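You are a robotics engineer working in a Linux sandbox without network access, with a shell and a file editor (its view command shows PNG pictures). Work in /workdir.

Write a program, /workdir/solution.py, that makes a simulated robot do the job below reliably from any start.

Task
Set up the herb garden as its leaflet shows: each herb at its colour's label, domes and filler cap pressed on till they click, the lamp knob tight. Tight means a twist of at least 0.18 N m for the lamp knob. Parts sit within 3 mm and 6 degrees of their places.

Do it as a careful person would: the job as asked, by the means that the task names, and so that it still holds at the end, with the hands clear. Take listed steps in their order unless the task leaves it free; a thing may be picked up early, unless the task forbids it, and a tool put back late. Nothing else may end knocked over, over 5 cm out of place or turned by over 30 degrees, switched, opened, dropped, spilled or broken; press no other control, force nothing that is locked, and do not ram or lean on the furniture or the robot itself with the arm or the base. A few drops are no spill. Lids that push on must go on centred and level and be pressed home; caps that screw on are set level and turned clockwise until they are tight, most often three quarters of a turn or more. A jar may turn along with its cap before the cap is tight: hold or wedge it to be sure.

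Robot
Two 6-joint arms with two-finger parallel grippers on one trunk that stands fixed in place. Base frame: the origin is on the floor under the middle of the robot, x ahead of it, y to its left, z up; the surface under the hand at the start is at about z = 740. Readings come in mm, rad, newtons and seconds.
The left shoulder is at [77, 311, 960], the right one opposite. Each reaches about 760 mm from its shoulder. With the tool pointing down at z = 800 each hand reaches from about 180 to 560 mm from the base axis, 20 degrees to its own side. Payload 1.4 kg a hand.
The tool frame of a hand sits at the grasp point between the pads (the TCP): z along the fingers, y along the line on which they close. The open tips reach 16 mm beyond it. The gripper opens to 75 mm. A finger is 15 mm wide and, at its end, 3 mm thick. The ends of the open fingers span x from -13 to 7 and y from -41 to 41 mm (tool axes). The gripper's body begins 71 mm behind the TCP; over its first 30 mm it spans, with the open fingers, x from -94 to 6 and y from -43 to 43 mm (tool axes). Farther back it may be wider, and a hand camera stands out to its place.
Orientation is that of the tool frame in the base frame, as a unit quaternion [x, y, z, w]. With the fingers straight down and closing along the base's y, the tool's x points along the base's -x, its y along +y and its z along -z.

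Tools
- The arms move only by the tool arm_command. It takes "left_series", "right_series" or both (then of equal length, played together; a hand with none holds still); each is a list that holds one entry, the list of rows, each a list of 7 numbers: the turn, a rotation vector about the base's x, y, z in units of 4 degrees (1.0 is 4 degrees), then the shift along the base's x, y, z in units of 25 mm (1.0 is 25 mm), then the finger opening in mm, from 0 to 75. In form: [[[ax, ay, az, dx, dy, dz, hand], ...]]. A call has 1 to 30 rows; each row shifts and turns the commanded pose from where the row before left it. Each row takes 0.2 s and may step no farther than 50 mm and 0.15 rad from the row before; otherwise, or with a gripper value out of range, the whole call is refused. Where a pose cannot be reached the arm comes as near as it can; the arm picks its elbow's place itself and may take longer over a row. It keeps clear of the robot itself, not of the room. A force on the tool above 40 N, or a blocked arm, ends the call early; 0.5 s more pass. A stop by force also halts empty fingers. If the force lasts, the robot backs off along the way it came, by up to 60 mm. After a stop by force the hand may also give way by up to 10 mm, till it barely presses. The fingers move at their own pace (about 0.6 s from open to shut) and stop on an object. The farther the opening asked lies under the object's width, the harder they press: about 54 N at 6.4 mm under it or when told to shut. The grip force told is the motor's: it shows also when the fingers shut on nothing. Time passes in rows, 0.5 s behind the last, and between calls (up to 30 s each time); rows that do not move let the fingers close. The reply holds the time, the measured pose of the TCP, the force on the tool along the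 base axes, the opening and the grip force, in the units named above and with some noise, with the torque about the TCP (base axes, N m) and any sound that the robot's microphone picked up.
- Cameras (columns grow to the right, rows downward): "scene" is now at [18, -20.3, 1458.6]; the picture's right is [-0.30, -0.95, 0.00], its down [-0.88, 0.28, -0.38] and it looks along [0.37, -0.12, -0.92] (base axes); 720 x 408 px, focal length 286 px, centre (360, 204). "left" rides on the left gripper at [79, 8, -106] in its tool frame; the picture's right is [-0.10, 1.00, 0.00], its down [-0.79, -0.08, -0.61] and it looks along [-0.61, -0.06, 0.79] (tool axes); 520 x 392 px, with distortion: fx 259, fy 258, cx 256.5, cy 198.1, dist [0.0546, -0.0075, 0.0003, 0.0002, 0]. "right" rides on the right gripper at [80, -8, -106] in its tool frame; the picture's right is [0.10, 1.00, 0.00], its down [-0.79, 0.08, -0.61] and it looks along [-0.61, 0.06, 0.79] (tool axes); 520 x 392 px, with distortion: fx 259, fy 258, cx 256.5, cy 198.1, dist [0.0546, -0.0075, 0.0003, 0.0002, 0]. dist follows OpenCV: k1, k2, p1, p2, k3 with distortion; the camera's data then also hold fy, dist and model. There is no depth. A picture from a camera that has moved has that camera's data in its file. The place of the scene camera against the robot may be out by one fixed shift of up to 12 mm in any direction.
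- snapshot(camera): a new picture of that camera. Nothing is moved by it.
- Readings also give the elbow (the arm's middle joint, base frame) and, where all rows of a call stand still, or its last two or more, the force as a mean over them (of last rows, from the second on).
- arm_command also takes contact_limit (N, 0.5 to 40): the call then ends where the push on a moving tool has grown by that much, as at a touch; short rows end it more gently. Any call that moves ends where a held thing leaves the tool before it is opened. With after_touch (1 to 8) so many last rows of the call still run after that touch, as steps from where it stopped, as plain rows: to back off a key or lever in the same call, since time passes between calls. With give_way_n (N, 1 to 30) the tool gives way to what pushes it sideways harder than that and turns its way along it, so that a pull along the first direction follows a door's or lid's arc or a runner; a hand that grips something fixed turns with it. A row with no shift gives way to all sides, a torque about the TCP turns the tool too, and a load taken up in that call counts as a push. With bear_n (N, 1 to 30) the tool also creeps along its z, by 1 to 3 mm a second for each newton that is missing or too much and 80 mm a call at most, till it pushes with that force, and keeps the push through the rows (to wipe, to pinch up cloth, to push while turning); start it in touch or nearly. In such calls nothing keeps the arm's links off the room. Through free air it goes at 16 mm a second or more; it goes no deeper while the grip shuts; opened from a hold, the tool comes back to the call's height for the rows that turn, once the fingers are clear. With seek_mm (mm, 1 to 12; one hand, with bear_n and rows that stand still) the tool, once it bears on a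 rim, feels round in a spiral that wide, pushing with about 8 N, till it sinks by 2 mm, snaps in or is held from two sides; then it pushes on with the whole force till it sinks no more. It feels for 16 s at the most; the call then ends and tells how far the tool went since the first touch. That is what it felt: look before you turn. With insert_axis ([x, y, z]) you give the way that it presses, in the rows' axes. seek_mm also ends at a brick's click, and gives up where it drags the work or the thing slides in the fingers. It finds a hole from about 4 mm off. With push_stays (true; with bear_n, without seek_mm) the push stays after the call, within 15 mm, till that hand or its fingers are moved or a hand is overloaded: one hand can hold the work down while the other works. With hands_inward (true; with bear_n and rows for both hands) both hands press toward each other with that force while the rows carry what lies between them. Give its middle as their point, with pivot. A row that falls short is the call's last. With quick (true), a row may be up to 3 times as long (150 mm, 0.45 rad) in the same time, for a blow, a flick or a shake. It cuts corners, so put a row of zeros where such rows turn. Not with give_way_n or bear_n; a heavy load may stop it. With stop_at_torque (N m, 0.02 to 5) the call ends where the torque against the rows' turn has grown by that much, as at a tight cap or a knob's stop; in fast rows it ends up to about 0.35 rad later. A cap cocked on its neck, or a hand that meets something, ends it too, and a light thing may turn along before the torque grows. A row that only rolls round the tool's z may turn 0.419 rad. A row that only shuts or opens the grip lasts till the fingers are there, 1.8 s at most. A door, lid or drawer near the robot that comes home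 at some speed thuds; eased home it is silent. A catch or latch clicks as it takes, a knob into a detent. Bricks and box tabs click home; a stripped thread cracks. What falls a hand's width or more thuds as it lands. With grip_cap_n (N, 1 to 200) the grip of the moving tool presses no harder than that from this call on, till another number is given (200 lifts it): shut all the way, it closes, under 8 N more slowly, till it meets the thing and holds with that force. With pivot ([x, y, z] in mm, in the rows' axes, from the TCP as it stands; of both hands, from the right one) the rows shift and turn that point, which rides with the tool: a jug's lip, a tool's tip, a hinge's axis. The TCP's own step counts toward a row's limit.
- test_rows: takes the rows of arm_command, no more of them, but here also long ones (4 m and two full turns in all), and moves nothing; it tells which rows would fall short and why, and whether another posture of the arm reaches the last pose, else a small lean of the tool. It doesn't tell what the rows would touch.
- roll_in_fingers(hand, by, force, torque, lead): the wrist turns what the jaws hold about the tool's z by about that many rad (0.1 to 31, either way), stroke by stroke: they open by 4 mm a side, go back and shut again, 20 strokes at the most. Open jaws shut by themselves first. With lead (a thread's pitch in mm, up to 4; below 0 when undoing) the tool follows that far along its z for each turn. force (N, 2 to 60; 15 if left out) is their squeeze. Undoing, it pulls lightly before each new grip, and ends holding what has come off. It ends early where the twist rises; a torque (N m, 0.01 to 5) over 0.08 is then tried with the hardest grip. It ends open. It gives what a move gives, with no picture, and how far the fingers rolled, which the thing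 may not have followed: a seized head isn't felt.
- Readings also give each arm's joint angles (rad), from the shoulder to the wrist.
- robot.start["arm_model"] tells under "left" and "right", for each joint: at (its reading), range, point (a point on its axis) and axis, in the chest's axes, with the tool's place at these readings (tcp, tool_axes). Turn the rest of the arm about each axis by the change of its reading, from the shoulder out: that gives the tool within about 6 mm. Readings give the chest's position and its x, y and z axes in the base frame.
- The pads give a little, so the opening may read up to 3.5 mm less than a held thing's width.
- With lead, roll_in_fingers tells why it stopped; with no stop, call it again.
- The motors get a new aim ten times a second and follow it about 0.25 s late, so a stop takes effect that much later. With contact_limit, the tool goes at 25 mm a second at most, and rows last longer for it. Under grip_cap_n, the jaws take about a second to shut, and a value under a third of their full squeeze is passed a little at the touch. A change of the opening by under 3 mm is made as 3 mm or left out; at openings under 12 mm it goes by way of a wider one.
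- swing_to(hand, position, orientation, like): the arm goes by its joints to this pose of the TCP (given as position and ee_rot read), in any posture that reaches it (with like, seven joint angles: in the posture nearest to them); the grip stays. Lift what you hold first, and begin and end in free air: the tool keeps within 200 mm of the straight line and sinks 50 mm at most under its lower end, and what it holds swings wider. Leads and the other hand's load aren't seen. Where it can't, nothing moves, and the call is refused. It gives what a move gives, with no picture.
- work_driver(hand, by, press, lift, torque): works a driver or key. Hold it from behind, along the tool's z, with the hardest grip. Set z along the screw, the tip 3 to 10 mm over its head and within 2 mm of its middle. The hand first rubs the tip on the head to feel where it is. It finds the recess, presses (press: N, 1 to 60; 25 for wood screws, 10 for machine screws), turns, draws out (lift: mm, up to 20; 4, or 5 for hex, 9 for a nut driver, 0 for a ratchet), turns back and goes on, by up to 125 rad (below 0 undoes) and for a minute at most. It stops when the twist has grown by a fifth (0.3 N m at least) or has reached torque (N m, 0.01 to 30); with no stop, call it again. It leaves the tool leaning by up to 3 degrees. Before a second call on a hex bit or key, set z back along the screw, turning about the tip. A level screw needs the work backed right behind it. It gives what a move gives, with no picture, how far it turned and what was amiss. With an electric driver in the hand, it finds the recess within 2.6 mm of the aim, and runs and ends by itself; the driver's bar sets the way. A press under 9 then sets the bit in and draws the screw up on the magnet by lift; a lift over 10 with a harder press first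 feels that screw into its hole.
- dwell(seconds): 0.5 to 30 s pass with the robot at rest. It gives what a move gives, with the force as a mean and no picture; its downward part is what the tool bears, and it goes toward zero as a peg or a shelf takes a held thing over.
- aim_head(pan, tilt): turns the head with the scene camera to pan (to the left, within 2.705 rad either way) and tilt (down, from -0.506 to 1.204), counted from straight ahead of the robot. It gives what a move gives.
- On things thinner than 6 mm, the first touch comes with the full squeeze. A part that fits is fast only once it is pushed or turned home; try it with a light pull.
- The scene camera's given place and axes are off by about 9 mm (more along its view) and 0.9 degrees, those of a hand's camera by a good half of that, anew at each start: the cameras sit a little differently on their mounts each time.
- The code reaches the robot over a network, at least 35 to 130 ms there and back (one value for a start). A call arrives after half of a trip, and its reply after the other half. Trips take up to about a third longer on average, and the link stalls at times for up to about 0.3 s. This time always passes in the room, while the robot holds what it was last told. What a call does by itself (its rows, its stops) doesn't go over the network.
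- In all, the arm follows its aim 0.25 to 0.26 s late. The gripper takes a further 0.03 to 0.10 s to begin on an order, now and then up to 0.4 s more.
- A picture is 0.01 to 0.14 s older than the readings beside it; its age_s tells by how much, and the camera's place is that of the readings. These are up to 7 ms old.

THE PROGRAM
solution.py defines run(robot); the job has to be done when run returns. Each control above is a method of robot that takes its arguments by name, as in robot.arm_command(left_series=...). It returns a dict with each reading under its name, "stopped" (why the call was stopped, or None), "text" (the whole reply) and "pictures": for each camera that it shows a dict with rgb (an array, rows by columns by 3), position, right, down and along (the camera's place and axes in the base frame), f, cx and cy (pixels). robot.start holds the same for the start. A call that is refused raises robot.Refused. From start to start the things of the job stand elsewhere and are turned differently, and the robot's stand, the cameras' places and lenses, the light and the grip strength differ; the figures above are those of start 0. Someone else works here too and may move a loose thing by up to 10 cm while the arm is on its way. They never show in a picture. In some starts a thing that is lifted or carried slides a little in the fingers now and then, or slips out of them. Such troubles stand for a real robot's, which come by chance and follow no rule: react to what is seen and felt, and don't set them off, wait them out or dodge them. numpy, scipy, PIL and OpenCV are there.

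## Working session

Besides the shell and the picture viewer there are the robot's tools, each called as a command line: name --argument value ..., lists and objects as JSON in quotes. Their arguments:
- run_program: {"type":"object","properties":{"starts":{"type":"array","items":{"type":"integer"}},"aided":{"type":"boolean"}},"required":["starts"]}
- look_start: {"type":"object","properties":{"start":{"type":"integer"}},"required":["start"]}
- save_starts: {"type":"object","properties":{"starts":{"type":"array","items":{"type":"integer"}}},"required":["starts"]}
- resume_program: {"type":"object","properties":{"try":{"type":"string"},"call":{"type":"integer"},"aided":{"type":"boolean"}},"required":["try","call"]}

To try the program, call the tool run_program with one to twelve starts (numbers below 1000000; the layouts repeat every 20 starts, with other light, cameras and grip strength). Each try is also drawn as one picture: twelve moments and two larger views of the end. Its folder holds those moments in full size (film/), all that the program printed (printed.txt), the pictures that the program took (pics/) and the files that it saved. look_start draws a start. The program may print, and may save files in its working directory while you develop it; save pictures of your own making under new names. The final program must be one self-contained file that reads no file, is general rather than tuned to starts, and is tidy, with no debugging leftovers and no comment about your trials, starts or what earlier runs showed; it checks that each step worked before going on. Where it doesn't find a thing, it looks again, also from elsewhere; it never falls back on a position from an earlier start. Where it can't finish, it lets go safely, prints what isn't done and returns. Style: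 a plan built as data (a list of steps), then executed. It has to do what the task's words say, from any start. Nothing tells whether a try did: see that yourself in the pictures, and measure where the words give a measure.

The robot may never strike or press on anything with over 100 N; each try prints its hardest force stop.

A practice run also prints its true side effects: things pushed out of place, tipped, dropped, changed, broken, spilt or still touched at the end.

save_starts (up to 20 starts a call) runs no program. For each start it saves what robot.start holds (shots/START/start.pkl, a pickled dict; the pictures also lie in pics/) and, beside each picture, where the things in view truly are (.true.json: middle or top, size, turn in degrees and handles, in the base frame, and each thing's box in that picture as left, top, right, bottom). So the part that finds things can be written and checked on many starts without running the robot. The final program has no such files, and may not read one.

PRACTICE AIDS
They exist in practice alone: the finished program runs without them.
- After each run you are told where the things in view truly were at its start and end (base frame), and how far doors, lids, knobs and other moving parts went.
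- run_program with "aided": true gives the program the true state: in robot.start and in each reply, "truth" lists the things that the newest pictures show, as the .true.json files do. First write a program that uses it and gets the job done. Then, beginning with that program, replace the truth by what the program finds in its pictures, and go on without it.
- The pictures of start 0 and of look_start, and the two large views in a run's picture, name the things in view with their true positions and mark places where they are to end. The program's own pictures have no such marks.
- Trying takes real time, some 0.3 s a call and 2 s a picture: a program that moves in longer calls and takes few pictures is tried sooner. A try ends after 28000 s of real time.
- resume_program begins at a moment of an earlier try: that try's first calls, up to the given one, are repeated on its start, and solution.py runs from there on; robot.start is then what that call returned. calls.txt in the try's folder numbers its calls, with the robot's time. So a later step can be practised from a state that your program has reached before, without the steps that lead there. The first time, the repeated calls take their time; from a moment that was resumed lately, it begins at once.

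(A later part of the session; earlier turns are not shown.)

```bash
cd /workdir; cat dev/harness.py dev/vis.py dev/st.sh dev/lk.py dev/replay.py dev/par.sh; cat solution.py; ls runs | tail -30
```

```text
import sys,os,pickle,time,traceback; sys.path[:0]=['/workdir/src']
import numpy as np, cv2
import i_job as J
from i_job import *
from vis import draw
np.set_printoptions(precision=1,suppress=True,linewidth=200)
NAMES={'deck':'grow deck','lamp':'grow lamp','mast':'lamp mast','pump':'water pump','filter':'pump filter','basket':'grow basket','cap':'filler cap','dome':'grow dome','knob':'lamp knob','tank':'garden tank',**{h:h+' plug' for h in HERBS}}
LOG=open('log.txt','w')
def log(*a): print(*a,file=LOG,flush=True)
class Proxy:
    def __init__(s,r): s.r=r; s.start=r.start; s.Refused=r.Refused; s.n=0; s.truth=None; s.clock=0
    def __getattr__(s,k):
        f=getattr(s.r,k)
        def g(**kw):
            s.n+=1; rep=f(**kw)
            if rep.get('truth') is not None: s.truth=rep['truth']['things'] if isinstance(rep['truth'],dict) else rep['truth']
            s.clock=rep.get('clock',s.clock)
            for l in rep['text'].split('\n'):
                if 'heard' in l.lower() or 'crack' in l.lower() or 'out of reach' in l.lower() or 'click' in l.lower() or 'thud' in l.lower(): log('  SOUND',s.n,l[:300])
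            if rep.get('stopped'): log('  STOP',s.n,rep['stopped'])
            s.last=rep
            return rep
        return g
def true_of(R,t):
    c=[np.array(e['centre'],float) for e in R.truth or [] if e['name'].startswith(NAMES.get(t.name,'?'))]
    return min(c,key=lambda p:np.linalg.norm(p-t.middle)) if c else None
_look=Bench.look
def look(B,arm,focus=None,placed=None,**k):
    R=B.robot; p0=arm.pose; g0=arm.grasp; f0=focus.pose if focus else None; t0=time.time()
    sh=_look(B,arm,focus,placed,**k); D=np.repeat([1,57.3],3)
    who=sys._getframe(1).f_code.co_name+'<'+sys._getframe(2).f_code.co_name
    s='%d %.0fs %s %s tcp%s fix%s w%.1f'%(R.n,R.clock,who,arm.side[0],arm.pose[:3,3].round(),between(p0,arm.pose)*D,arm.width)
    if focus: s+=' | %s %.2f/%d d%s'%(focus.name,*share_of(sh,B.group(focus)),(between(f0,focus.pose)*D)[[0,1,5]])
    part=arm.held or placed
    if part:
        s+=' | %s %.2f/%d'%(part.name,*sh[part])
        if arm.held and np.abs(g0-arm.grasp).max()>1e-4: s+=' SLID%s'%(between(g0,arm.grasp)*D)
        rel=inverse(B.named('tank')[0].pose)@part.pose; s+=' rel%s%s'%(rel[:3,3],np.degrees(spin_of(rel@pose(turn=about('z',-yaw_of(rel)*(part.kind.folds==0))))))
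    for t in (focus,part):
        if t is not None and true_of(R,t) is not None: s+=' E:%s%s'%(t.name[:3],t.middle-true_of(R,t)-B.__dict__.get('E0',0))
    import re; log(re.sub(r' +',' ',s).replace('[ ','[').replace(' ]',']').replace('-0. ','0 ').replace('. ',' ').replace('.]',']').replace('servo<','').replace('<attempt','').replace('<build','').replace('<main',''))
    os.makedirs('looks',exist_ok=True); cv2.imwrite('looks/%04d.jpg'%R.n,draw(B.outline,1.5),[1,88])
    pickle.dump((B.raw,state(B),arm.side,R.truth),open('looks/%04d.pkl'%R.n,'wb'))
    return sh
Bench.look=look
_snap=Bench.snap
def snap(B,c):
    p=_snap(B,c); B.raw=dict(B.robot.last['pictures'][c])
    if sys._getframe(1).f_code.co_name!='_look' and sys._getframe(1).f_code.co_name!='look':
        os.makedirs('looks',exist_ok=True); pickle.dump((B.raw,state(B),c,B.robot.truth),open('looks/s%04d.pkl'%B.robot.n,'wb'))
    return p
Bench.snap=snap
_print=print
def both(*a,**k): log('P',*a); (_print(*a,**k) if not str(a[0]).startswith(' ') else None)
import h_skills,f_bench
J.print=h_skills.print=f_bench.print=both
def state(B):
    ix=lambda t:None if t is None else B.things.index(t)
    return dict(things=[(t.name,t.pose,ix(t.host)) for t in B.things],arms=[{**{k:v for k,v in vars(a).items() if k not in('robot','chain','held','heard')},'held':ix(a.held)} for a in B.arms],
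        rest={k:v for k,v in vars(B).items() if k not in('robot','things','arms','outline','raw','scene')},n=B.robot.n,scene=getattr(B.scene,'pose',None))
def restore(B,S):
    B.things=[Thing(n,T) for n,T,_ in S['things']]; vars(B).update(S['rest'])
    for t,(_,_,h) in zip(B.things,S['things']): t.host=None if h is None else B.things[h]
    B.named('deck')[0].shape=Shape(deck_solids(B.herbs))
    if B.named('deck')[0].host: B.named('tank')[0].shape=TANK_IN_SHADE
    for a,d in zip(B.arms,S['arms']): vars(a).update(d); a.held=None if d['held'] is None else B.things[d['held']]
    B.robot.n=S['n']
    B.scene=type('S',(),dict(pose=S.get('scene'))) if S.get('scene') is not None else Picture(B.robot.r.snapshot(camera='scene')['pictures']['scene'])
    if not B.named('mat'): B.things.append(Thing('mat',pose((492.7,-41,B.level))))
def main(robot,resume=None,first=0,last=99,after=None,before=None,file=None):
    R=Proxy(robot)
    if resume: R.start=pickle.load(open(f'/workdir/runs/{resume}/start.pkl','rb'))
    pickle.dump({k:v for k,v in R.start.items()},open('start.pkl','wb'))
    B=Bench(R); t0=time.time()
    try:
        if resume: restore(B,pickle.load(open(f'/workdir/runs/{resume}/state{file or first}.pkl','rb')))
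        if before: before(B)
        for k,step in list(enumerate(J.PLAN))+[(len(J.PLAN),None)]:
            if k<first: continue
            if k==1 and R.truth: B.E0=np.mean([t.middle-true_of(R,t) for t in B.things if t.name in HERBS and true_of(R,t) is not None],0); log('survey level',B.level,B.E0,[t.pose[:3,3] for t in B.named('mat')])
            pickle.dump(state(B),open(f'state{k}.pkl','wb')); log('== STEP',k,'call',R.n,step and step[0])
            if k>last or step is None: break
            if not J.attempt(B,*step): print('GAVE UP at',k,step[0]); J.attempt(B,'clear',J.clear_hands); break
        if after: after(B)
    except Exception: traceback.print_exc(limit=-3,file=sys.stdout); log(traceback.format_exc())
    print('calls',R.n,'clock %.0f real %.0f'%(R.clock,time.time()-t0))
import sys; sys.path[:0]=['/workdir/src']
from d_sight import *
import pickle,time
np.set_printoptions(precision=2,suppress=True,linewidth=170)
TRUE={'deck':[(393,-40)],'tank':[(558.2,-40)],'pump':[(510,265)],'filter':[(510,191)],'cap':[(582,265)],'knob':[(582,191)],'mast':[(617,125)],'stand':[(617,125)],'lamp':[(537.4,-280)],'basket':[(x,y) for x in (362,434) for y in (191,265)],'dome':[(x,y) for x in (360,442) for y in (-215,-297)],**{n:[(x,118)] for x,n in zip((357,417,477,537),HERBS)},'holder':[(x,118) for x in (357,417,477,537)]}
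def layout(): return [Thing(n,pose((x,y,749))) for n,v in TRUE.items() for x,y in v]
def screens(T,w): return [Thing('f',T@pose((0,s*w/2,0)),SCREENS[s]) for s in (1,-1)]+[Thing('b',T,BODY)]
def draw(o,sc=2,flip=True):
    im=cv2.resize(o.picture.rgb[:,:,::-1],None,fx=sc,fy=sc,interpolation=cv2.INTER_CUBIC)
    if len(o.rows):
        px=o.lines()[1]; off,w=o.measure(2)
        for p,a,b in zip(px,off,w): cv2.circle(im,tuple(np.round(((p+0.5)*sc-0.5)*8).astype(int).tolist()),int(4*sc),(0,255,0) if b>0 and abs(a)<0.8 else (0,0,255),-1,cv2.LINE_AA,3)
    return im[::-1,::-1].copy() if flip else im
def grid(ims,cols):
    ims=list(ims); h=max(i.shape[0] for i in ims); w=max(i.shape[1] for i in ims)
    ims=[np.pad(i,((0,h-i.shape[0]),(0,w-i.shape[1]),(0,0))) for i in ims]
    while len(ims)%cols: ims.append(np.zeros_like(ims[0]))
    return np.vstack([np.hstack(ims[i:i+cols]) for i in range(0,len(ims),cols)])
NAMES={'deck':'grow deck','lamp':'grow lamp','mast':'lamp mast','pump':'water pump','filter':'pump filter','basket':'grow basket','cap':'filler cap','dome':'grow dome','knob':'lamp knob','tank':'garden tank',**{h:h+' plug' for h in HERBS}}
def frame_of(things):
    """true -> mine, from (name,pose) just after the survey"""
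    A=[];Bm=[]
    for n,T in things:
        if n in TRUE and n not in('lamp','mast','stand','holder') and n not in HERBS:
            A.append(min(TRUE[n],key=lambda p:np.hypot(*(T[:2,3]-p)))); Bm.append(T[:3,3])
    A=np.array(A,float);Bm=np.array(Bm); a=A-A.mean(0); b=Bm[:,:2]-Bm[:,:2].mean(0)
    th=np.arctan2((a[:,0]*b[:,1]-a[:,1]*b[:,0]).sum(),(a*b).sum()); R=spin([0,0,th])
    F=pose(Bm.mean(0)-R@np.r_[A.mean(0),749],R); res=carry(F,np.c_[A,np.full(len(A),749)])-Bm
    return F,np.degrees(th),np.abs(res).max(),np.sqrt((res**2).sum(1).mean())
#!/bin/bash
# st.sh run step [maxlines]
awk -v s="$2" '/^== STEP/{p=($3==s)} p' /workdir/runs/$1/log.txt | cut -c1-${4:-230} | head -${3:-40}
import sys,glob,cv2,numpy as np
from vis import grid
run=glob.glob('/workdir/runs/%s_start*'%sys.argv[1].zfill(3)) if '_' not in sys.argv[1] else ['/workdir/runs/'+sys.argv[1]]
ims=[]
for n in sys.argv[2:]:
    im=cv2.imread('%s/looks/%04d.jpg'%(run[0],int(n))); cv2.putText(im,n,(5,25),0,0.9,(0,255,255),2); ims.append(im)
cv2.imwrite('/workdir/pics/m.png',grid(ims,2))
"""offline replay of recorded runs: survey, then the looks"""
import sys,glob,re,os,pickle,time
from vis import *
from f_bench import *
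import f_bench
np.set_printoptions(precision=1,suppress=True,linewidth=220)
D=np.repeat([1,57.3],3)
class Fake:
    def __init__(s,start): s.start=start; s.queue=[]
    def aim_head(s,**k): pass
    def snapshot(s,camera): return dict(text='',pictures={camera:s.queue.pop(0)[0]})
def setarm(a,d): a.q=d['q'].copy(); a.width=d['width']
def survey(run):
    R=Fake(pickle.load(open(run+'/start.pkl','rb'))); B=Bench(R)
    n1=pickle.load(open(run+'/state1.pkl','rb'))['n']
    R.queue=[pickle.load(open(f,'rb')) for f in sorted(glob.glob(run+'/looks/s*.pkl')) if int(f[-8:-4])<=n1]
    snap=B.snap
    def sn(c):
        if c=='scene' and R.queue[0][2]!='scene': R.queue.insert(0,sn.last)
        while R.queue[0][2]!=c: R.queue.pop(0)
        sn.last=R.queue[0]
        for a,d in zip(B.arms,R.queue[0][1]['arms']): setarm(a,d)
        return snap(c)
    B.snap=sn
    for a in B.arms: a.glide=a.fingers=lambda *k:None
    B.survey(); del B.snap
    return B
def short(s): return re.sub(r' +',' ',s).replace('[ ','[').replace(' ]',']').replace('-0. ','0 ').replace('. ',' ').replace('.]',']')
def true_of(truth,t,F):
    c=[carry(F,e['centre']) for e in truth or [] if e['name'].startswith(NAMES.get(t.name,'?'))]
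    c=min(c,key=lambda p:np.linalg.norm(p-t.middle)) if c else None
    return None if c is None or np.linalg.norm(c-t.middle)>40 else c
def replay(run,out,last=9999,pics=()):
    B=survey(run); F,*q=frame_of([(t.name,t.pose) for t in B.things])
    print(run[-7:],'level %.1f'%B.level,np.array(q),[carry(inverse(F),t.pose[:3,3]) for t in B.named('mat')],B.herbs,file=out)
    st=B.robot.start; ch={s:Chain(st,s) for s in('left','right')}
    S1=pickle.load(open(run+'/state1.pkl','rb'))
    mine=[min(B.named(n),key=lambda t:np.linalg.norm(t.pose[:3,3]-T[:3,3]),default=None) for n,T,_ in S1['things']]
    L={int(m[1]):m for m in (re.match(r'(\d+) \d+s (\S+) [lr] tcp[^|]*(?:\| (\w+) \S+ d\[)?',l) for l in open(run+'/log.txt')) if m}
    prevq={}; wasHeld={}; prevS=S1
    for f in sorted(glob.glob(run+'/looks/0*.pkl')):
        n=int(f[-8:-4])
        if n>last: break
        raw,S,side,truth=pickle.load(open(f,'rb')); k=int(side=='right'); a,d=B.arms[k],S['arms'][k]; who=L[n][2]
        old=a.pose; oq=a.q; setarm(a,d); a.q=a.q-PLAY*np.array(d['way']); a.error=a.error*np.exp(-(apart(old,a.pose)/80)**2)
        rec=nudged(ch[side].forward(d['q'])[0],d['error']); rel=a.pose@inverse(rec)
        placed=None
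        for b,e in zip(B.arms,S['arms']):
            h=None if e['held'] is None else mine[e['held']]
            if h is not b.held:
                if b.held is not None and b is a:
                    t=b.held; i=mine.index(t)
                    if who.startswith('seated'): placed=t; t.pose=placed_pose(B,mine,t,run,n,S,rel)
                    else: t.pose=lying(t.pose,B.level)
                b.held=h
                if h is not None: b.grasp=inverse(lastpose)@h.pose
                if h is not None and h.name=='deck' and n>100 and S['things'][e['held']][1][2,3]>B.level+40 and who.startswith('insert'): B.one('tank').shape=TANK_IN_SHADE
            if h is not None: h.pose=b.pose@b.grasp
        for t,(nm,T,h) in zip(mine,S['things']):
            if t is None: continue
            host=None if h is None else mine[h]
            if host is not t.host:
                if nm=='deck' and host: move(B.group(host),lying(t.pose,B.level)@inverse(host.pose))
                t.host=host
                if host: t.pose=host.pose@inverse(prevS['things'][h][1])@prevS['things'][h][1]@inverse(S['things'][h][1])@T
        focus=None
        if L[n][3]:
            c=[(np.abs(S['things'][i][1]-prevS['things'][i][1]).max()*1e3-np.linalg.norm(t.pose[:3,3]-a.pose[:3,3])*1e3,i) for i,t in enumerate(mine) if t is not None and t.name==L[n][3] and t is not a.held and (not t.host or t.name=='lamp')]
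            focus=mine[max(c)[1]] if c else None
        if who.startswith('push_tank') and focus: move(B.group(focus),lying(rel@S['things'][mine.index(focus)][1],B.level)@inverse(focus.pose))
        if who.startswith('screw') and 'knob' in open(run+'/log.txt').read() and False: pass
        B.robot.queue=[(raw,)]; p0=a.pose; g0=a.grasp; f0=focus.pose if focus else None; t0=time.time(); n0=placed and placed.pose
        f_bench.print=lambda *x:print(*x,file=out)
        sh=B.look(a,focus,placed); lastpose=a.pose
        s='%d %s %s tcp%s fix%s %.2f %.1fs'%(n,who[:9],side[0],a.pose[:3,3].round(),between(p0,a.pose)*D,share_of(sh,B.standing(),100)[0],time.time()-t0)
        if focus: s+=' | %s %.2f/%d d%s'%(focus.name,*share_of(sh,B.group(focus)),(between(f0,focus.pose)*D)[[0,1,5]])
        part=a.held or placed
        if part:
            s+=' | %s %.2f/%d'%(part.name,*sh[part])
            if a.held and np.abs(g0-a.grasp).max()>1e-4: s+=' SLID%s'%(between(g0,a.grasp)*D)
            if placed: s+=' MISS%s'%(between(n0,placed.pose)*D)
        for t in (focus,part):
            if t is not None and true_of(truth,t,F) is not None: s+=' E:%s%s'%(t.name[:3],t.middle-true_of(truth,t,F))
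        print(short(s),file=out,flush=True); prevS=S
        if n in pics: cv2.imwrite('/workdir/pics/r%d.jpg'%n,draw(Outline(B.picture,B.standing()+[a.held]*bool(a.held),hand_parts(a.pose,a.width),True),2))
    return B
def placed_pose(B,mine,t,run,n,S,rel):
    from i_job import PLAN
    step=max(int(m[1]) for m in re.finditer(r'== STEP (\d+) call (\d+)',open(run+'/log.txt').read()) if int(m[2])<n)
    j=PLAN[step][2]; host=B.one(j.host); T=host.pose@(j.seat if j.rest is None else j.rest)
    turn=yaw_of(inverse(T)@t.pose)
    return T@pose(turn=about('z',(turn,0,180*round(turn/180))[t.kind.folds]))
if __name__=='__main__':
    os.makedirs('/tmp/rp',exist_ok=True)
    for s in sys.argv[1].split(','):
        run=glob.glob('/workdir/runs/'+(s if '_' in s else '024_start'+s))[0]
        with open('/tmp/rp/%s.txt'%s,'w') as out:
            f_bench.print=lambda *x:print(*x,file=out)
            replay(run,out,int(sys.argv[2]) if len(sys.argv)>2 else 9999,list(map(int,sys.argv[3:])))
#!/bin/bash
export OMP_NUM_THREADS=1 OPENBLAS_NUM_THREADS=1; cd /workdir/dev
echo $1 | tr ',' '\n' | xargs -P2 -I{} python3 replay.py {} ${@:2}
import sys; sys.path[:0]=['/workdir/src','/workdir/dev']
import harness
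def run(robot):
    harness.main(robot)
010_start11
010_start12
010_start3
011_start0
012_start0
013_start0
014_start0
014_start3
015_start0
015_start3
016_start0
017_start0
018_start0
019_start0
020_start0
021_start0
022_start0
023_start0
024_start1
024_start13
024_start14
024_start15
024_start16
024_start17
024_start18
024_start19
024_start2
024_start3
024_start4
024_start5
```

View /workdir/start0/pics/000_scene.png

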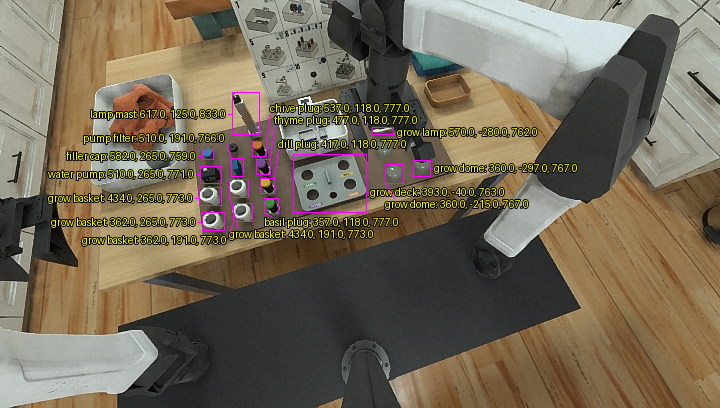

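```bash
cd /workdir/runs; for d in 024_*; do echo "=== $d"; grep -v '^ ' $d/printed.txt | cut -c1-200 | head -14; done
```

```text
=== 024_start1
draw the tank within reach: the deck is gone
dome pressed on: the dome has moved
the right arm stopped: stopped in row 12 (right hand): the torque grew by the amount asked; the commanded pose is now the measured one
the right arm stopped: stopped in row 3 (right hand): the torque grew by the amount asked; the commanded pose is now the measured one
calls 883 clock 1315 real 2594
=== 024_start13
dome pressed on: the dome has moved
mast into its socket: the mast has moved
mast into its socket: the mast is not in its place
mast into its socket: the mast has moved
mast into its socket: the right arm does not reach
mast into its socket: there is no room for the mast
GAVE UP at 18 mast into its socket
clear: there is no room for the mast
clear: there is no room for the mast
clear: there is no room for the mast
clear: there is no room for the mast
clear: there is no room for the mast
calls 679 clock 954 real 1710
=== 024_start14
deck onto the tank: the tank is gone
deck onto the tank: the tank is gone
deck onto the tank: the tank is gone
herb at its label: the left hand does not get to the chive
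herb at its label: the left hand does not get to the chive
dome pressed on: the dome has moved
mast into its socket: no hand can bring the mast to its place
mast into its socket: no hand can bring the mast to its place
mast into its socket: no hand can bring the mast to its place
mast into its socket: no hand can bring the mast to its place
mast into its socket: no hand can bring the mast to its place
GAVE UP at 18 mast into its socket
calls 680 clock 1038 real 1868
=== 024_start15
deck onto the tank: the deck is not in its place
deck onto the tank: the deck is not in its place
herb at its label: the dill is not in its place
herb at its label: the dill is gone
herb at its label: the left hand does not get to the tank
herb at its label: the dill is gone
herb at its label: the dill is gone
GAVE UP at 10 herb at its label
calls 484 clock 702 real 1302
=== 024_start16
the right arm stopped: stopped in row 16 (right hand): the torque grew by the amount asked; the commanded pose is now the measured one
the right arm stopped: stopped in row 3 (right hand): the torque grew by the amount asked; the commanded pose is now the measured one
calls 820 clock 1287 real 2557
=== 024_start17
basket into the deck: the left arm stopped: stopped in row 15 (left hand): the held thing left the tool; the commanded pose is now the measured one
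basket into the deck: the basket is gone
basket into the deck: no hand can bring the basket to its place
basket into the deck: no hand can bring the basket to its place
basket into the deck: the basket is gone
basket into the deck: the basket is gone
basket into the deck: the basket is gone
GAVE UP at 9 basket into the deck
calls 355 clock 527 real 943
=== 024_start18
herb at its label: the chive is not in its place
herb at its label: the chive is gone
dome pressed on: the dome has moved
mast into its socket: the mast is not in its place
mast into its socket: the right arm stopped: stopped in row 21 (right hand): the arm was blocked; the commanded pose is now the measured one
mast into its socket: there is no room for the mast
mast into its socket: there is no room for the mast
mast into its socket: there is no room for the mast
GAVE UP at 18 mast into its socket
clear: there is no room for the mast
clear: there is no room for the mast
clear: there is no room for the mast
clear: there is no room for the mast
clear: there is no room for the mast
=== 024_start19
pump into the tank: the left arm stopped: stopped in row 9 (left hand): the held thing left the tool; the commanded pose is now the measured one
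dome pressed on: the dome has moved
dome pressed on: the dome has moved
dome pressed on: the dome has moved
mast into its socket: the mast is not in its place
mast into its socket: the right arm does not reach
mast into its socket: there is no room for the mast
mast into its socket: there is no room for the mast
mast into its socket: there is no room for the mast
GAVE UP at 18 mast into its socket
clear: there is no room for the mast
clear: there is no room for the mast
clear: there is no room for the mast
clear: there is no room for the mast
=== 024_start2
herb at its label: the left hand does not get to the chive
dome pressed on: the dome does not click
dome pressed on: the dome is gone
dome pressed on: the dome is gone
dome pressed on: the dome is gone
dome pressed on: the dome is gone
GAVE UP at 16 dome pressed on
calls 651 clock 900 real 1711
=== 024_start3
herb at its label: the dill is not in its place
herb at its label: the left hand does not get to the chive
dome pressed on: the dome has moved
the right arm stopped: stopped in row 10 (right hand): the torque grew by the amount asked; the commanded pose is now the measured one
the right arm stopped: stopped in row 4 (right hand): the torque grew by the amount asked; the commanded pose is now the measured one
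calls 930 clock 1359 real 2807
=== 024_start4
dome pressed on: the right arm does not reach
dome pressed on: the right hand does not get to the tank
dome pressed on: the dome is gone
dome pressed on: the right hand does not get to the tank
dome pressed on: the dome is gone
GAVE UP at 15 dome pressed on
calls 570 clock 830 real 1532
=== 024_start5
filter into the tank: the left hand does not get to the tank
filter into the tank: the left arm stopped: stopped in row 25 (left hand): the force on the tool passed its limit at 40 N (the readings are from after the stop); the commanded pose is now the measured
filter into the tank: the left hand does not get to the filter
filter into the tank: the tank is gone
filter into the tank: the left arm does not reach
GAVE UP at 2 filter into the tank
calls 172 clock 298 real 589
```

```bash
cd /workdir/runs; grep -h -E "STOP|thud" 024_*/log.txt | cut -c1-260 | grep -v torque | head -30; grep -E "^== STEP" 024_start3/log.txt; tail -3 024_start3/printed.txt; sed -n 1,60p /tmp/rp/3.txt | cut -c1-200
```

```text
  STOP 273 stopped in row 15 (left hand): the held thing left the tool; the commanded pose is now the measured one
  STOP 708 stopped in row 21 (right hand): the arm was blocked; the commanded pose is now the measured one
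  STOP 141 stopped in row 9 (left hand): the held thing left the tool; the commanded pose is now the measured one
  STOP 111 stopped in row 25 (left hand): the force on the tool passed its limit at 40 N (the readings are from after the stop); the commanded pose is now the measured one
== STEP 0 call 0 find the parts
== STEP 1 call 24 draw the tank within reach
== STEP 2 call 66 filter into the tank
== STEP 3 call 104 pump into the tank
== STEP 4 call 133 deck onto the tank
== STEP 5 call 161 filler cap pressed on
== STEP 6 call 200 basket into the deck
== STEP 7 call 223 basket into the deck
== STEP 8 call 244 basket into the deck
== STEP 9 call 265 basket into the deck
== STEP 10 call 287 herb at its label
== STEP 11 call 343 herb at its label
== STEP 12 call 364 herb at its label
== STEP 13 call 414 herb at its label
== STEP 14 call 444 dome pressed on
== STEP 15 call 490 dome pressed on
== STEP 16 call 527 dome pressed on
== STEP 17 call 571 dome pressed on
== STEP 18 call 625 mast into its socket
== STEP 19 call 727 lamp onto the mast
== STEP 20 call 755 knob onto its screw
== STEP 21 call 784 knob tight
== STEP 22 call 910 garden back to the tank's place
== STEP 23 call 930 None
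the right arm stopped: stopped in row 10 (right hand): the torque grew by the amount asked; the commanded pose is now the measured one
the right arm stopped: stopped in row 4 (right hand): the torque grew by the amount asked; the commanded pose is now the measured one
calls 930 clock 1359 real 2807
  view 0.76 [ 0.2 -8.7  4.3  0.9  1.8 -1.6]
  view 0.72 [  1.2 -10.9   2.1   0.3   1.6  -2. ]
  view 0.63 [  2.5 -12.8   0.7   0.5   1.8  -1.8]
  view 0.62 [ -3.2 -26.5   8.7  -0.8  -0.8   1.4]
  view 0.6 [ -3.4 -26.9   7.2  -0.9  -0.9   1.9]
  view 0.52 [  1.3 -23.6   9.2  -1.6  -0.2   1.4]
  mat [53, 55, 57, 57]
_start3 level 748.3 [-0.4  3.7  1.2] [array([491.7, -39.9, 749. ])] ('dill', 'basil', 'chive', 'thyme')
26 take<make r tcp[392 -43 810] fix[1.1 -1 -0.8 -0.4 0.3 -0.2] 0.81 0.2s | deck 0.98/811 d[0.3 0.7 -0.1] E:dec[0.3 0.3 4]
30 take r tcp[392 -40 779] fix[0.3 0.6 0.7 0.2 -0.1 0.1] 0.83 0.2s | deck 0.97/960 d[0.1 -0.3 0] E:dec[0.4 -0.1 4]
32 take<make r tcp[392 -40 779] fix[-0.1 -0.8 -0.4 -0.1 0 -0.1] 0.84 0.2s | deck 0.96/953 d[0.1 0.9 0] E:dec[0.5 -0.2 3]
37 take<draw l tcp[497 -31 837] fix[4.8 9.4 -2.6 -0.1 0.6 0.2] 0.75 0.6s | tank 0.69/885 d[-0.6 0.2 0.1]
41 take l tcp[494 -37 801] fix[1.3 0.2 0.1 0.1 0 0] 0.84 0.1s | tank 0.78/890 d[0 -0.2 0.1]
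43 take<draw l tcp[494 -37 801] fix[0.4 0.4 0 0 0.1 0.1] 0.87 0.1s | tank 0.83/846 d[0.1 -0.1 -0.2]
46 draw_tank l tcp[430 -34 801] fix[2 0.1 -0.8 0 -0.2 0.2] 0.96 0.1s | tank 0.84/823
48 draw_tank l tcp[362 -34 801] fix[1.1 1 -0.5 0.2 -0.1 0.3] 0.86 0.1s | tank 0.60/807
50 draw_tank l tcp[335 -36 801] fix[0.2 0.2 -0.3 0.1 0 -0.1] 0.78 0.1s | tank 0.57/806
54 draw_tank l tcp[333 -35 832] fix[-0.8 0.6 -0.1 0 0.1 -0] 0.81 0.1s | tank 0.78/810 d[0.2 0.2 -0.2]
58 put_down< r tcp[575 -42 835] fix[0.8 -0.9 -2 -0.2 0.3 0] 0.83 0.1s | deck 0.07/961 SLID[1 -0.1 2.6 0 -0.7 -0.2] E:dec[1 0.4 3.2]
60 put_down< r tcp[575 -37 786] fix[-0.6 -0.5 -1.1 -0.1 0 0.3] 0.77 0.4s | deck 0.95/770 E:dec[1.3 -0.9 3.7]
62 put_down< r tcp[575 -41 784] fix[0.5 -0.4 0.1 0 -0.1 -0] 0.79 0.1s | deck 0.94/734 E:dec[1.2 -0.7 3.9]
66 put_down< r tcp[580 -40 809] fix[-0.4 0.6 0.9 0 0.1 0.1] 0.78 1.0s | deck 0.96/669 d[-0.4 0 0.6] E:dec[0.6 -0.7 4]
69 take l tcp[508 181 821] fix[1.1 0.2 0.5 0 0.2 -0.2] 0.91 0.1s | filter 0.99/75 d[0.2 -0.2 0.5] E:fil[0.1 -0.4 0]
73 take l tcp[510 186 785] fix[0.2 -0.5 0.6 0 0 0] 0.86 0.2s | filter 0.89/96 d[-0.3 0 0] E:fil[-0.1 -0.4 0]
76 take l tcp[507 190 781] fix[-0.2 -1.2 -0.2 0 0 -0.2] 0.85 0.2s | filter 0.84/97 d[-0.1 0.1 0] E:fil[-0.2 -0.3 0]
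78 take l tcp[509 189 783] fix[0.2 0.8 0 0 0 0.1] 0.84 0.2s | filter 0.83/97 d[-0.1 0 0.1] E:fil[-0.3 -0.3 0]
  moved filter 0.27 [0.6, np.float64(0.72), np.float64(0.73)] [0.5 0.5 0. ]
80 take l tcp[509 190 782] fix[-0.2 0.1 0.1 0 0 0] 0.84 0.6s | filter 0.71/64 d[0.5 0.6 -1.5] E:fil[0.2 -0.7 0]
83 insert l tcp[401 -54 816] fix[1.7 3.3 -1.6 0.7 0.3 -0] 0.84 0.5s | tank 0.84/1279 d[-0.3 1.3 -0.1] | filter 0.78/64 E:fil[0.5 -1.2 0.6]
86 insert l tcp[396 -61 803] fix[0.3 0.8 -0.2 0 0.1 -0.1] 0.89 0.2s | tank 0.86/1231 d[0.4 0.5 -0.1] | filter 0.68/64 E:fil[0.2 -0.3 -0.3]
89 insert l tcp[397 -63 803] fix[-1.1 -0.2 0.2 0 0.1 -0.1] 0.88 0.2s | tank 0.86/1229 d[0.1 0.3 -0] | filter 0.62/64 E:fil[0.3 0 -0.1]
92 insert l tcp[396 -62 803] fix[1 0.7 -0.1 -0.1 0 0.1] 0.88 0.2s | tank 0.85/1230 d[-0.1 -0.1 -0] | filter 0.65/64 E:fil[0.1 -0.1 0.2]
94 insert l tcp[396 -61 795] fix[-0.1 -0.3 0.9 0 -0.1 -0.1] 0.86 0.2s | tank 0.88/1239 d[0.1 0.3 -0] | filter 0.74/50 E:fil[0 -0.3 0]
96 insert l tcp[396 -61 795] fix[-0.2 0.6 -0.2 0.1 0.1 -0] 0.87 0.2s | tank 0.88/1239 d[0.2 0 0] | filter 0.74/50 E:fil[0.4 0.5 0.3]
98 insert l tcp[396 -61 793] fix[0.4 -0.2 0.9 -0.1 -0.2 0] 0.85 0.2s | tank 0.87/1222 d[-0.1 0.1 -0] | filter 0.75/48 E:fil[0.4 0.2 0.4]
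100 insert l tcp[397 -61 789] fix[0.4 -0.1 0.2 -0.1 0 -0] 0.87 0.2s | tank 0.87/1201 d[0 0.1 -0] | filter 0.74/45 E:fil[0.4 0.5 -0.4]
104 seated l tcp[396 -61 809] fix[-0.8 0 -1.9 0.1 0.1 -0.1] 0.87 0.2s | tank 0.83/1245 d[0.1 -0.2 0] | filter 0.96/71 MISS[-0.2 -0.4 -0.3 -0.3 0.5 -0.4] E:fil[0.8 0.8 -1.3]
106 take l tcp[510 253 827] fix[0 -1.2 0.8 -0.2 -0.1 -0.1] 0.87 0.1s | pump 0.93/136 d[-0.2 -0.2 0.3] E:pum[0.2 -0.1 -0]
110 take l tcp[512 263 782] fix[0.6 -0.6 -0.7 -0.2 -0.1 -0] 0.84 0.1s | pump 0.94/175 d[-0.2 -0.1 -0.1] E:pum[-0.1 -0.1 -0]
112 take l tcp[510 264 778] fix[-0.4 -0.4 -0.7 0 0 -0.1] 0.82 0.1s | pump 0.91/176 d[-0.1 -0.1 0] E:pum[-0.2 -0.2 -0]
115 take l tcp[514 263 783] fix[0.8 0.6 0.7 -0.1 -0.2 0.1] 0.82 0.1s | pump 0.90/177 d[0 0 0] E:pum[-0.2 -0.3 -0]
117 take l tcp[514 262 783] fix[-0.3 0.6 -0.3 -0.1 0.1 0.1] 0.83 0.1s | pump 0.87/151 d[0.2 -0.7 0] E:pum[0 0 -0]
120 insert l tcp[402 -7 820] fix[0.1 1.8 -0.5 0.2 0.1 -0] 0.87 0.2s | tank 0.83/1179 d[-0.5 -1 0.1] | pump 0.78/146 E:pum[-0.2 -0.6 1.1]
123 insert l tcp[401 -15 801] fix[0.3 0.8 -0.5 0.1 0.1 0.1] 0.85 0.3s | tank 0.82/1242 d[0.1 0.1 -0] | pump 0.41/147 E:pum[-0.5 -0.2 0.7]
125 insert l tcp[401 -16 802] fix[-0.2 0.1 -0.1 0 0.1 -0] 0.84 0.2s | tank 0.85/1206 d[0 0.1 -0] | pump 0.65/146 E:pum[0.1 -0.1 0.3]
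127 insert l tcp[401 -16 795] fix[0.9 0.7 0 0.1 -0.1 0] 0.82 0.2s | tank 0.83/1231 d[0 -0.1 0] | pump 0.64/124 E:pum[0.3 -0.3 0.8]
129 insert l tcp[401 -16 790] fix[-0.8 -0.8 -0.2 0 0.1 -0] 0.82 0.2s | tank 0.86/1207 d[0.3 0.2 0] | pump 0.60/122 E:pum[0.5 0.1 0.8]
133 seated l tcp[401 -17 819] fix[-0.7 -0.5 -0.1 0 -0.1 -0.1] 0.88 0.2s | tank 0.84/1272 d[-0.4 -0.1 -0] | pump 0.84/126 MISS[-0.3 -0.1 -0.7 0.4 0.2 -0.3] E:pum[1.4 0 -0.8]
136 take r tcp[577 -43 812] fix[0.1 0.4 -0.4 0 0.1 -0.2] 0.81 0.1s | deck 0.97/660 d[0.3 0.3 0.1] E:dec[0.7 0 4]
140 take r tcp[574 -41 778] fix[0.5 -0.4 0.4 -0.1 0 -0.1] 0.83 0.1s | deck 0.95/660 d[0 0.2 -0.1] E:dec[0.8 0.2 4]
142 take r tcp[574 -40 778] fix[-0.7 0 -1 -0.1 0.1 0] 0.81 0.1s | deck 0.95/661 d[0.1 0 -0] E:dec[0.9 0.2 4]
145 insert r tcp[395 -35 851] fix[-0.4 0.2 0.3 0.1 0 -0.1] 0.87 0.2s | tank 0.75/307 d[0.2 0.3 -0.1] | deck 0.88/975 E:dec[0.3 0.3 3.4]
148 insert r tcp[397 -35 837] fix[-0.1 -0.1 -0.7 -0.1 0.1 -0] 0.86 0.2s | tank 0.97/334 d[0.1 0.4 -0] | deck 0.86/990 E:dec[-0.1 1.2 3.8]
151 insert r tcp[398 -36 841] fix[-0.6 1.3 0.4 0.1 -0.1 0.2] 0.90 0.2s | tank 0.93/331 d[0.1 -0.2 0] | deck 0.88/989 E:dec[0.7 0.1 3.1]
153 insert r tcp[398 -37 840] fix[0.7 -0.2 0.4 0 -0.1 -0.1] 0.86 0.2s | tank 0.95/329 d[-0.1 0.3 -0] | deck 0.86/987 E:dec[0.4 0.5 3.5]
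155 insert r tcp[397 -38 831] fix[0.2 -0.1 0 0 0 -0] 0.85 0.2s | tank 1.00/352 d[0 0 0] | deck 0.84/988 E:dec[0 0.3 3.2]
157 insert r tcp[398 -37 829] fix[0.1 0.1 -0.5 0 -0.1 -0] 0.84 0.2s | tank 0.98/365 d[0.1 0.3 -0] | deck 0.91/949 E:dec[0 1.2 2.6]
161 seated r tcp[405 -34 858] fix[-0.8 -0.1 0.2 -0.1 0.1 0] 0.88 0.2s | tank 0.83/55 d[-0.4 0 -0.4] | deck 0.95/731 MISS[0.2 -0.2 -0.1 -0.1 -0.1 -0.1] E:dec[-0.2 1 3.9]
164 take l tcp[581 259 805] fix[0.5 -0.6 0.6 -0.2 -0.1 0.1] 0.85 0.1s | cap 0.88/54 d[-0.2 -0.4 0] E:cap[0 -0.5 0.2]
168 take l tcp[580 261 775] fix[0.1 0.1 0 -0.1 0 0] 0.84 0.0s | cap 0.85/67 d[0.1 0.1 0] E:cap[0.1 -0.4 0.2]
```

```bash
cd /workdir/dev; ./st.sh 024_start13 18 45 210; echo; ./st.sh 024_start19 18 30 210
```

```text
== STEP 18 call 592 mast into its socket
595 828s take l tcp[579 150 872] fix[-1.8 -4 -3.4 -2.4 1.2 -0] w31.4 | mast 0.65/92 d[11.3 7.1 8.4] E:mas[14.9 6.4 -0]
597 830s take l tcp[587 153 872] fix[0 -0.2 -2.9 -0.3 -0.2 -0.3] w31.4 | mast 0.71/109 d[0.3 0.3 0] E:mas[15.2 6.7 -0]
600 834s take l tcp[616 131 858] fix[-1.8 -3.4 -0.3 -0.2 -0.2 -0.4] w30.7 | mast 0.53/110 d[0.8 1.1 -0.1] E:mas[8 7.9 -0]
603 837s take l tcp[614 132 855] fix[-2.7 -1.9 -0.6 0.8 -0.9 0.5] w30.7 | mast 0.53/127 d[0.5 0.8 -0.3] E:mas[8.4 8.7 -0]
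606 840s take l tcp[613 134 863] fix[-1.9 -0.9 2.5 0.1 -1.3 -0.2] w31.0 | mast 0.61/95 d[6.8 -4.2 3.9] E:mas[15.2 4.5 -0]
P mast into its socket: the mast has moved
612 860s take l tcp[568 136 873] fix[-4.6 7.5 -2.3 1.3 -1.2 1.3] w39.7 | mast 0.60/132 d[1.6 0.1 0.1] E:mas[-8.4 0.3 -0]
617 865s take l tcp[618 123 866] fix[4.8 -0.6 -0.1 -1 -0.1 -1.3] w39.7 | mast 0.75/158 d[1.4 2.4 4.3] E:mas[-7 2.8 -0]
620 869s take l tcp[615 127 869] fix[0 1.7 0.6 -2.2 -0.4 -0.1] w39.7 | mast 0.33/142 d[0.2 -4 -0.2] E:mas[-6.7 -1.2 -0]
622 871s take l tcp[614 119 864] fix[-0.9 -2.3 0.6 1.6 -0.7 -0.7] w39.7 | mast 0.87/218 d[1.4 -0.2 -0.1] E:mas[-5.3 -1.5 -0]
624 873s take l tcp[613 120 856] fix[2.6 1.2 -1.8 -0.6 0.4 -0.2] w23.7 | mast 0.66/143 d[-2 1.7 -0.9] E:mas[-7.4 0 -2]
627 880s insert l tcp[482 -37 935] fix[5.5 1.9 0.9 2.3 1.2 0.9] w23.4 | tank 0.81/122 d[-0.2 0.5 -0.8] | mast 0.52/181 SLID[-1.4 1.7 1 -0.9 -0.4 0.5] rel[87.4 8.8 78.5][-2.4 5.3 -178.4] E:mas[-5.4 -2 -1.7]
630 883s insert l tcp[478 -39 914] fix[0.1 -1.6 1.9 -0.5 1.7 0.2] w23.4 | tank 0.79/138 d[-0.2 -0.3 0.6] | mast 0.72/171 rel[83.2 -0.3 57.4][2.7 0 179.9] E:mas[-4.5 -0.6 1.4]
633 885s insert l tcp[476 -34 914] fix[2 3.2 0 0.1 0.1 0.3] w23.4 | tank 0.78/151 d[-0.1 0.2 -0] | mast 0.71/172 rel[83.9 4.4 58.1][0.9 -0.5 179.9] E:mas[-3.6 -0.3 1.1]
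636 887s insert l tcp[476 -39 914] fix[0.4 -0.5 0 0 -0.1 -0] w23.4 | tank 0.79/153 d[0 0.1 -0.1] | mast 0.73/171 rel[84.8 -1.3 58][0.1 0.2 180] E:mas[-4.5 -0.3 1]
638 889s insert l tcp[476 -38 909] fix[-2 -1.2 -0.7 0 0.2 -0.4] w23.4 | tank 0.69/150 d[0.2 0 0.1] | mast 0.83/156 rel[84.6 -0.1 52.5][-0.3 0 179.7] E:mas[-3.9 -0.2 0.5]
640 893s insert l tcp[475 -38 888] fix[0 -0.2 1.9 -0.1 -0.2 0.1] w23.4 | tank 0.68/170 d[0 0.1 -0.1] | mast 0.72/134 rel[84.9 -0.4 32][1.4 -0.3 -179.7] E:mas[-3.6 -0.2 1]
642 896s insert l tcp[475 -38 887] fix[0.5 -0.2 1.6 -0.1 -0.2 0] w23.4 | tank 0.67/171 d[0 0.2 -0] | mast 0.66/134 rel[85 -0.5 31.5][1.5 -0.4 -179.7] E:mas[-3.5 -0.1 0.5]
644 898s insert l tcp[475 -38 886] fix[0.8 0.7 0.3 0.2 -0.2 0.1] w23.4 | tank 0.68/183 d[0.2 -0.1 0] | mast 0.72/133 rel[84.7 -0.4 30.1][1.5 -0.5 -179.8] E:mas[-3.6 0 1.1]
646 901s insert l tcp[475 -38 885] fix[0.2 -0.2 1.4 0 -0.2 0] w23.4 | tank 0.73/177 d[-0.1 0 -0] | mast 0.68/132 rel[84.8 -0.5 29.4][1.5 -0.4 -179.8] E:mas[-3.7 -0.1 1.4]
648 904s insert l tcp[473 -38 868] fix[0.8 0 0.1 0.1 -0.1 0.1] w23.7 | tank 0.74/188 d[0.2 -0.2 0] | mast 0.60/109 SLID[-0.8 0.5 -1.4 -0.3 0.6 0] rel[80.7 1.1 13][-1.6 0.6 -179.7] E:mas[-3.6 0.3 1]
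652 909s seated l tcp[476 -39 899] fix[-2.5 -0.8 -4.9 -0.2 0.9 -0.4] w34.6 | tank 0.73/139 d[0.3 0.2 -0] | mast 0.81/198 rel[78.8 1.3 11.4][-6.1 0.8 -179.8] E:mas[0 0.4 -0.8]
P  placed mast 0.81 198 [ 6.2 -1.3 -0.6] 3.9
P mast into its socket: the mast is not in its place
656 921s take r tcp[439 -40 892] fix[1.3 -1.7 2 -0.4 0.1 -0.4] w40.0 | mast 0.77/169 d[-0.4 0 1.3] E:mas[-0.3 0.5 -0.8]
660 925s take r tcp[478 -37 872] fix[-2 1.1 -0.7 -0.3 0 0.3] w40.0 | mast 0.61/195 d[0.7 -0.1 0.6] E:mas[0.3 0.5 -0.8]
662 926s take r tcp[482 -38 877] fix[0.7 -0.6 0.6 0.1 -0.1 -0.2] w40.0 | mast 0.71/200 d[-2.1 -0.7 6.2] E:mas[-1.7 0.4 -0.8]
P mast into its socket: the mast has moved
666 938s take r tcp[436 -46 889] fix[1.3 -0.9 -0.3 0.2 -0.1 -0.1] w40.0 | mast 0.72/159 d[0.2 0.2 -0.7] E:mas[-1.6 0.5 -0.8]
668 940s take r tcp[480 -37 876] fix[-1 1.3 -0.5 0 0.2 0.3] w40.0 | mast 0.66/183 d[-0.4 -0.6 1.6] E:mas[-2 0.1 -0.8]
670 942s take r tcp[480 -38 876] fix[0.1 -0.8 0 -0.1 0 -0.1] w24.3 | mast 0.63/140 d[-0.2 0.2 0.7] E:mas[-3.2 -0.7 -0.8]
673 948s insert r tcp[477 -40 976] fix[-1.1 -1.8 1.1 0.1 -0.2 -0.2] w23.4 | tank 0.92/132 d[1.3 -4.3 3.6] | mast 0.61/164 rel[85.9 0 111.7][-4.4 -2.7 177] E:mas[-5.5 -1.7 -0.5]
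676 951s insert r tcp[480 -37 923] fix[-0.1 1.4 -0.7 -0.1 0.1 0.2] w23.4 | tank 0.73/134 d[0.5 0.6 -0.1] | mast 0.64/196 rel[82.2 -0.6 58.7][-0.9 -0.5 -179.8] E:mas[-4.8 -0.8 -0.3]
679 954s insert r tcp[481 -36 923] fix[-0.4 1 0.1 -0.1 0.1 0] w23.4 | tank 0.73/145 d[-0.1 0.2 -0] | mast 0.57/200 SLID[-12.9 -0.2 2.6 0.1 -7.1 0.7] rel[97.1 -0.2 59.6][-10.7 0.5 179.1] E:mas[-1.8 -1.1 1.1]
P mast into its socket: the right arm does not reach
P mast into its socket: there is no room for the mast
P clear: there is no room for the mast
P clear: there is no room for the mast
P clear: there is no room for the mast
P clear: there is no room for the mast
P clear: there is no room for the mast

== STEP 18 call 634 mast into its socket
637 900s take l tcp[568 135 878] fix[-1.8 0 1.1 -1.4 0.9 -0.1] w40.2 | mast 0.75/187 d[-1.1 -1.4 0.9] E:mas[1.6 -1 0]
640 903s take l tcp[613 125 864] fix[0.5 -1.9 -0.6 -0.6 0.1 -1.1] w40.2 | mast 0.65/118 d[2.2 5.4 -1.5] E:mas[3.8 4.4 0]
643 905s take l tcp[613 132 860] fix[0.1 2.2 -0.9 0.1 0.3 0.5] w40.2 | mast 0.57/113 d[-0.6 0.3 0.3] E:mas[3.2 4.6 0]
646 907s take l tcp[616 130 867] fix[-0.4 -1.3 0.2 0.7 -0.5 -0.7] w40.2 | mast 0.64/120 d[1.2 -0.7 -0] E:mas[4.4 4 0]
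648 909s take l tcp[613 127 865] fix[0.3 -0.4 -0.1 0.3 -0.3 -0.4] w24.1 | mast 0.72/186 d[0.1 -0.7 -0.3] E:mas[3.9 -1.5 0]
651 916s insert l tcp[477 -32 945] fix[2.2 1.9 -0.5 0 -0.5 1.6] w23.5 | tank 0.87/109 d[-2 1.1 -1.4] | mast 0.51/182 SLID[3.4 1.4 9.2 -0.2 -1.7 0.9] rel[89.9 6.7 70.1][2.2 2.1 -178] E:mas[2.1 0.4 -6]
654 919s insert l tcp[474 -36 934] fix[-1.3 -1.3 -1 0 0.2 -0.1] w23.5 | tank 0.71/127 d[-0.2 -0.7 0.4] | mast 0.88/167 rel[83 -0.6 59.5][0.3 -0.3 179.4] E:mas[2.4 0.6 -6.5]
657 921s insert l tcp[475 -37 934] fix[0.3 0 0.9 0 -0.2 0.1] w23.5 | tank 0.67/132 d[0 -0.2 -0] | mast 0.71/164 rel[84.5 -1.4 59.6][-0.2 0.1 179.9] E:mas[2.4 0 -6.4]
660 923s insert l tcp[474 -37 935] fix[-0.5 -1 0.3 0 0 -0.1] w23.5 | tank 0.72/129 d[0.1 -0.2 0.1] | mast 0.72/169 rel[83.6 -1.2 60.6][0.2 0 179.9] E:mas[1.9 0 -6.4]
662 925s insert l tcp[474 -35 923] fix[-0.3 0 -1 0.1 0.2 -0.1] w23.5 | tank 0.67/139 d[0.1 0.1 -0.1] | mast 0.83/150 rel[83 1.6 47.8][0.7 -0.6 179.8] E:mas[1.9 0.1 -6.2]
664 929s insert l tcp[474 -34 904] fix[-0.3 0.2 0.8 -0.2 -0.2 -0.1] w23.5 | tank 0.65/165 d[-0.4 -0.1 0.1] | mast 0.87/133 rel[86 -0.8 29.7][-1.5 1.3 179.4] E:mas[2.5 -0.3 -6.3]
666 931s insert l tcp[475 -35 897] fix[0.4 0.5 1.2 0 -0.3 0] w23.5 | tank 0.61/166 d[-0.2 0.2 -0.1] | mast 0.87/126 rel[87.2 -0.8 22.1][-1.4 0.7 179.6] E:mas[2.6 -0.8 -6.9]
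668 933s insert l tcp[477 -35 880] fix[0 0.5 -0.1 0 0 -0] w23.5 | tank 0.75/183 d[0.1 -0.2 0.1] | mast 0.76/114 rel[87.4 0.1 4.9][-0.2 0.2 179.8] E:mas[3 -0.4 -7.1]
672 938s seated l tcp[477 -35 910] fix[-0.3 -0.1 -1.5 0 0.2 0.1] w34.5 | tank 0.60/157 d[-0.4 0.2 -0] | mast 0.79/169 rel[85.3 0.4 8.1][2.8 -0.1 178.4] E:mas[2.3 -0.2 -4]
P  placed mast 0.79 169 [-0.3 -0.4 -3.9] 1.8
P mast into its socket: the mast is not in its place
678 952s take r tcp[434 -34 903] fix[-4.1 3.1 1.4 0.6 -0.2 -1.1] w40.0 | mast 0.73/142 d[0.9 0.1 0.3] E:mas[3.2 0 -4]
682 957s take r tcp[482 -34 874] fix[-1 -0.1 -0.3 0.1 0.1 0] w40.0 | mast 0.56/167 d[-0.2 0.4 -0.2] E:mas[3 0.4 -4]
684 959s take r tcp[480 -35 866] fix[0 -0.1 -0.4 0 0 -0] w23.4 | mast 0.77/97 d[0.1 0.3 0.8] E:mas[4.1 0.7 -4]
687 964s insert r tcp[475 -36 980] fix[-1.2 1.3 -1.7 -0.1 -0.1 0.2] w23.4 | tank 0.97/130 d[0.3 -0.1 -0.1] | mast 0.55/145 SLID[-2.8 -1.3 4.1 0.5 -3 -0] rel[98.1 4.9 120.7][13.6 4.1 -179.4] E:mas[3 0.4 -7.3]
P mast into its socket: the right arm does not reach
P mast into its socket: there is no room for the mast
P mast into its socket: there is no room for the mast
P mast into its socket: there is no room for the mast
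P clear: there is no room for the mast
P clear: there is no room for the mast
P clear: there is no room for the mast
P clear: there is no room for the mast
P clear: there is no room for the mast
```

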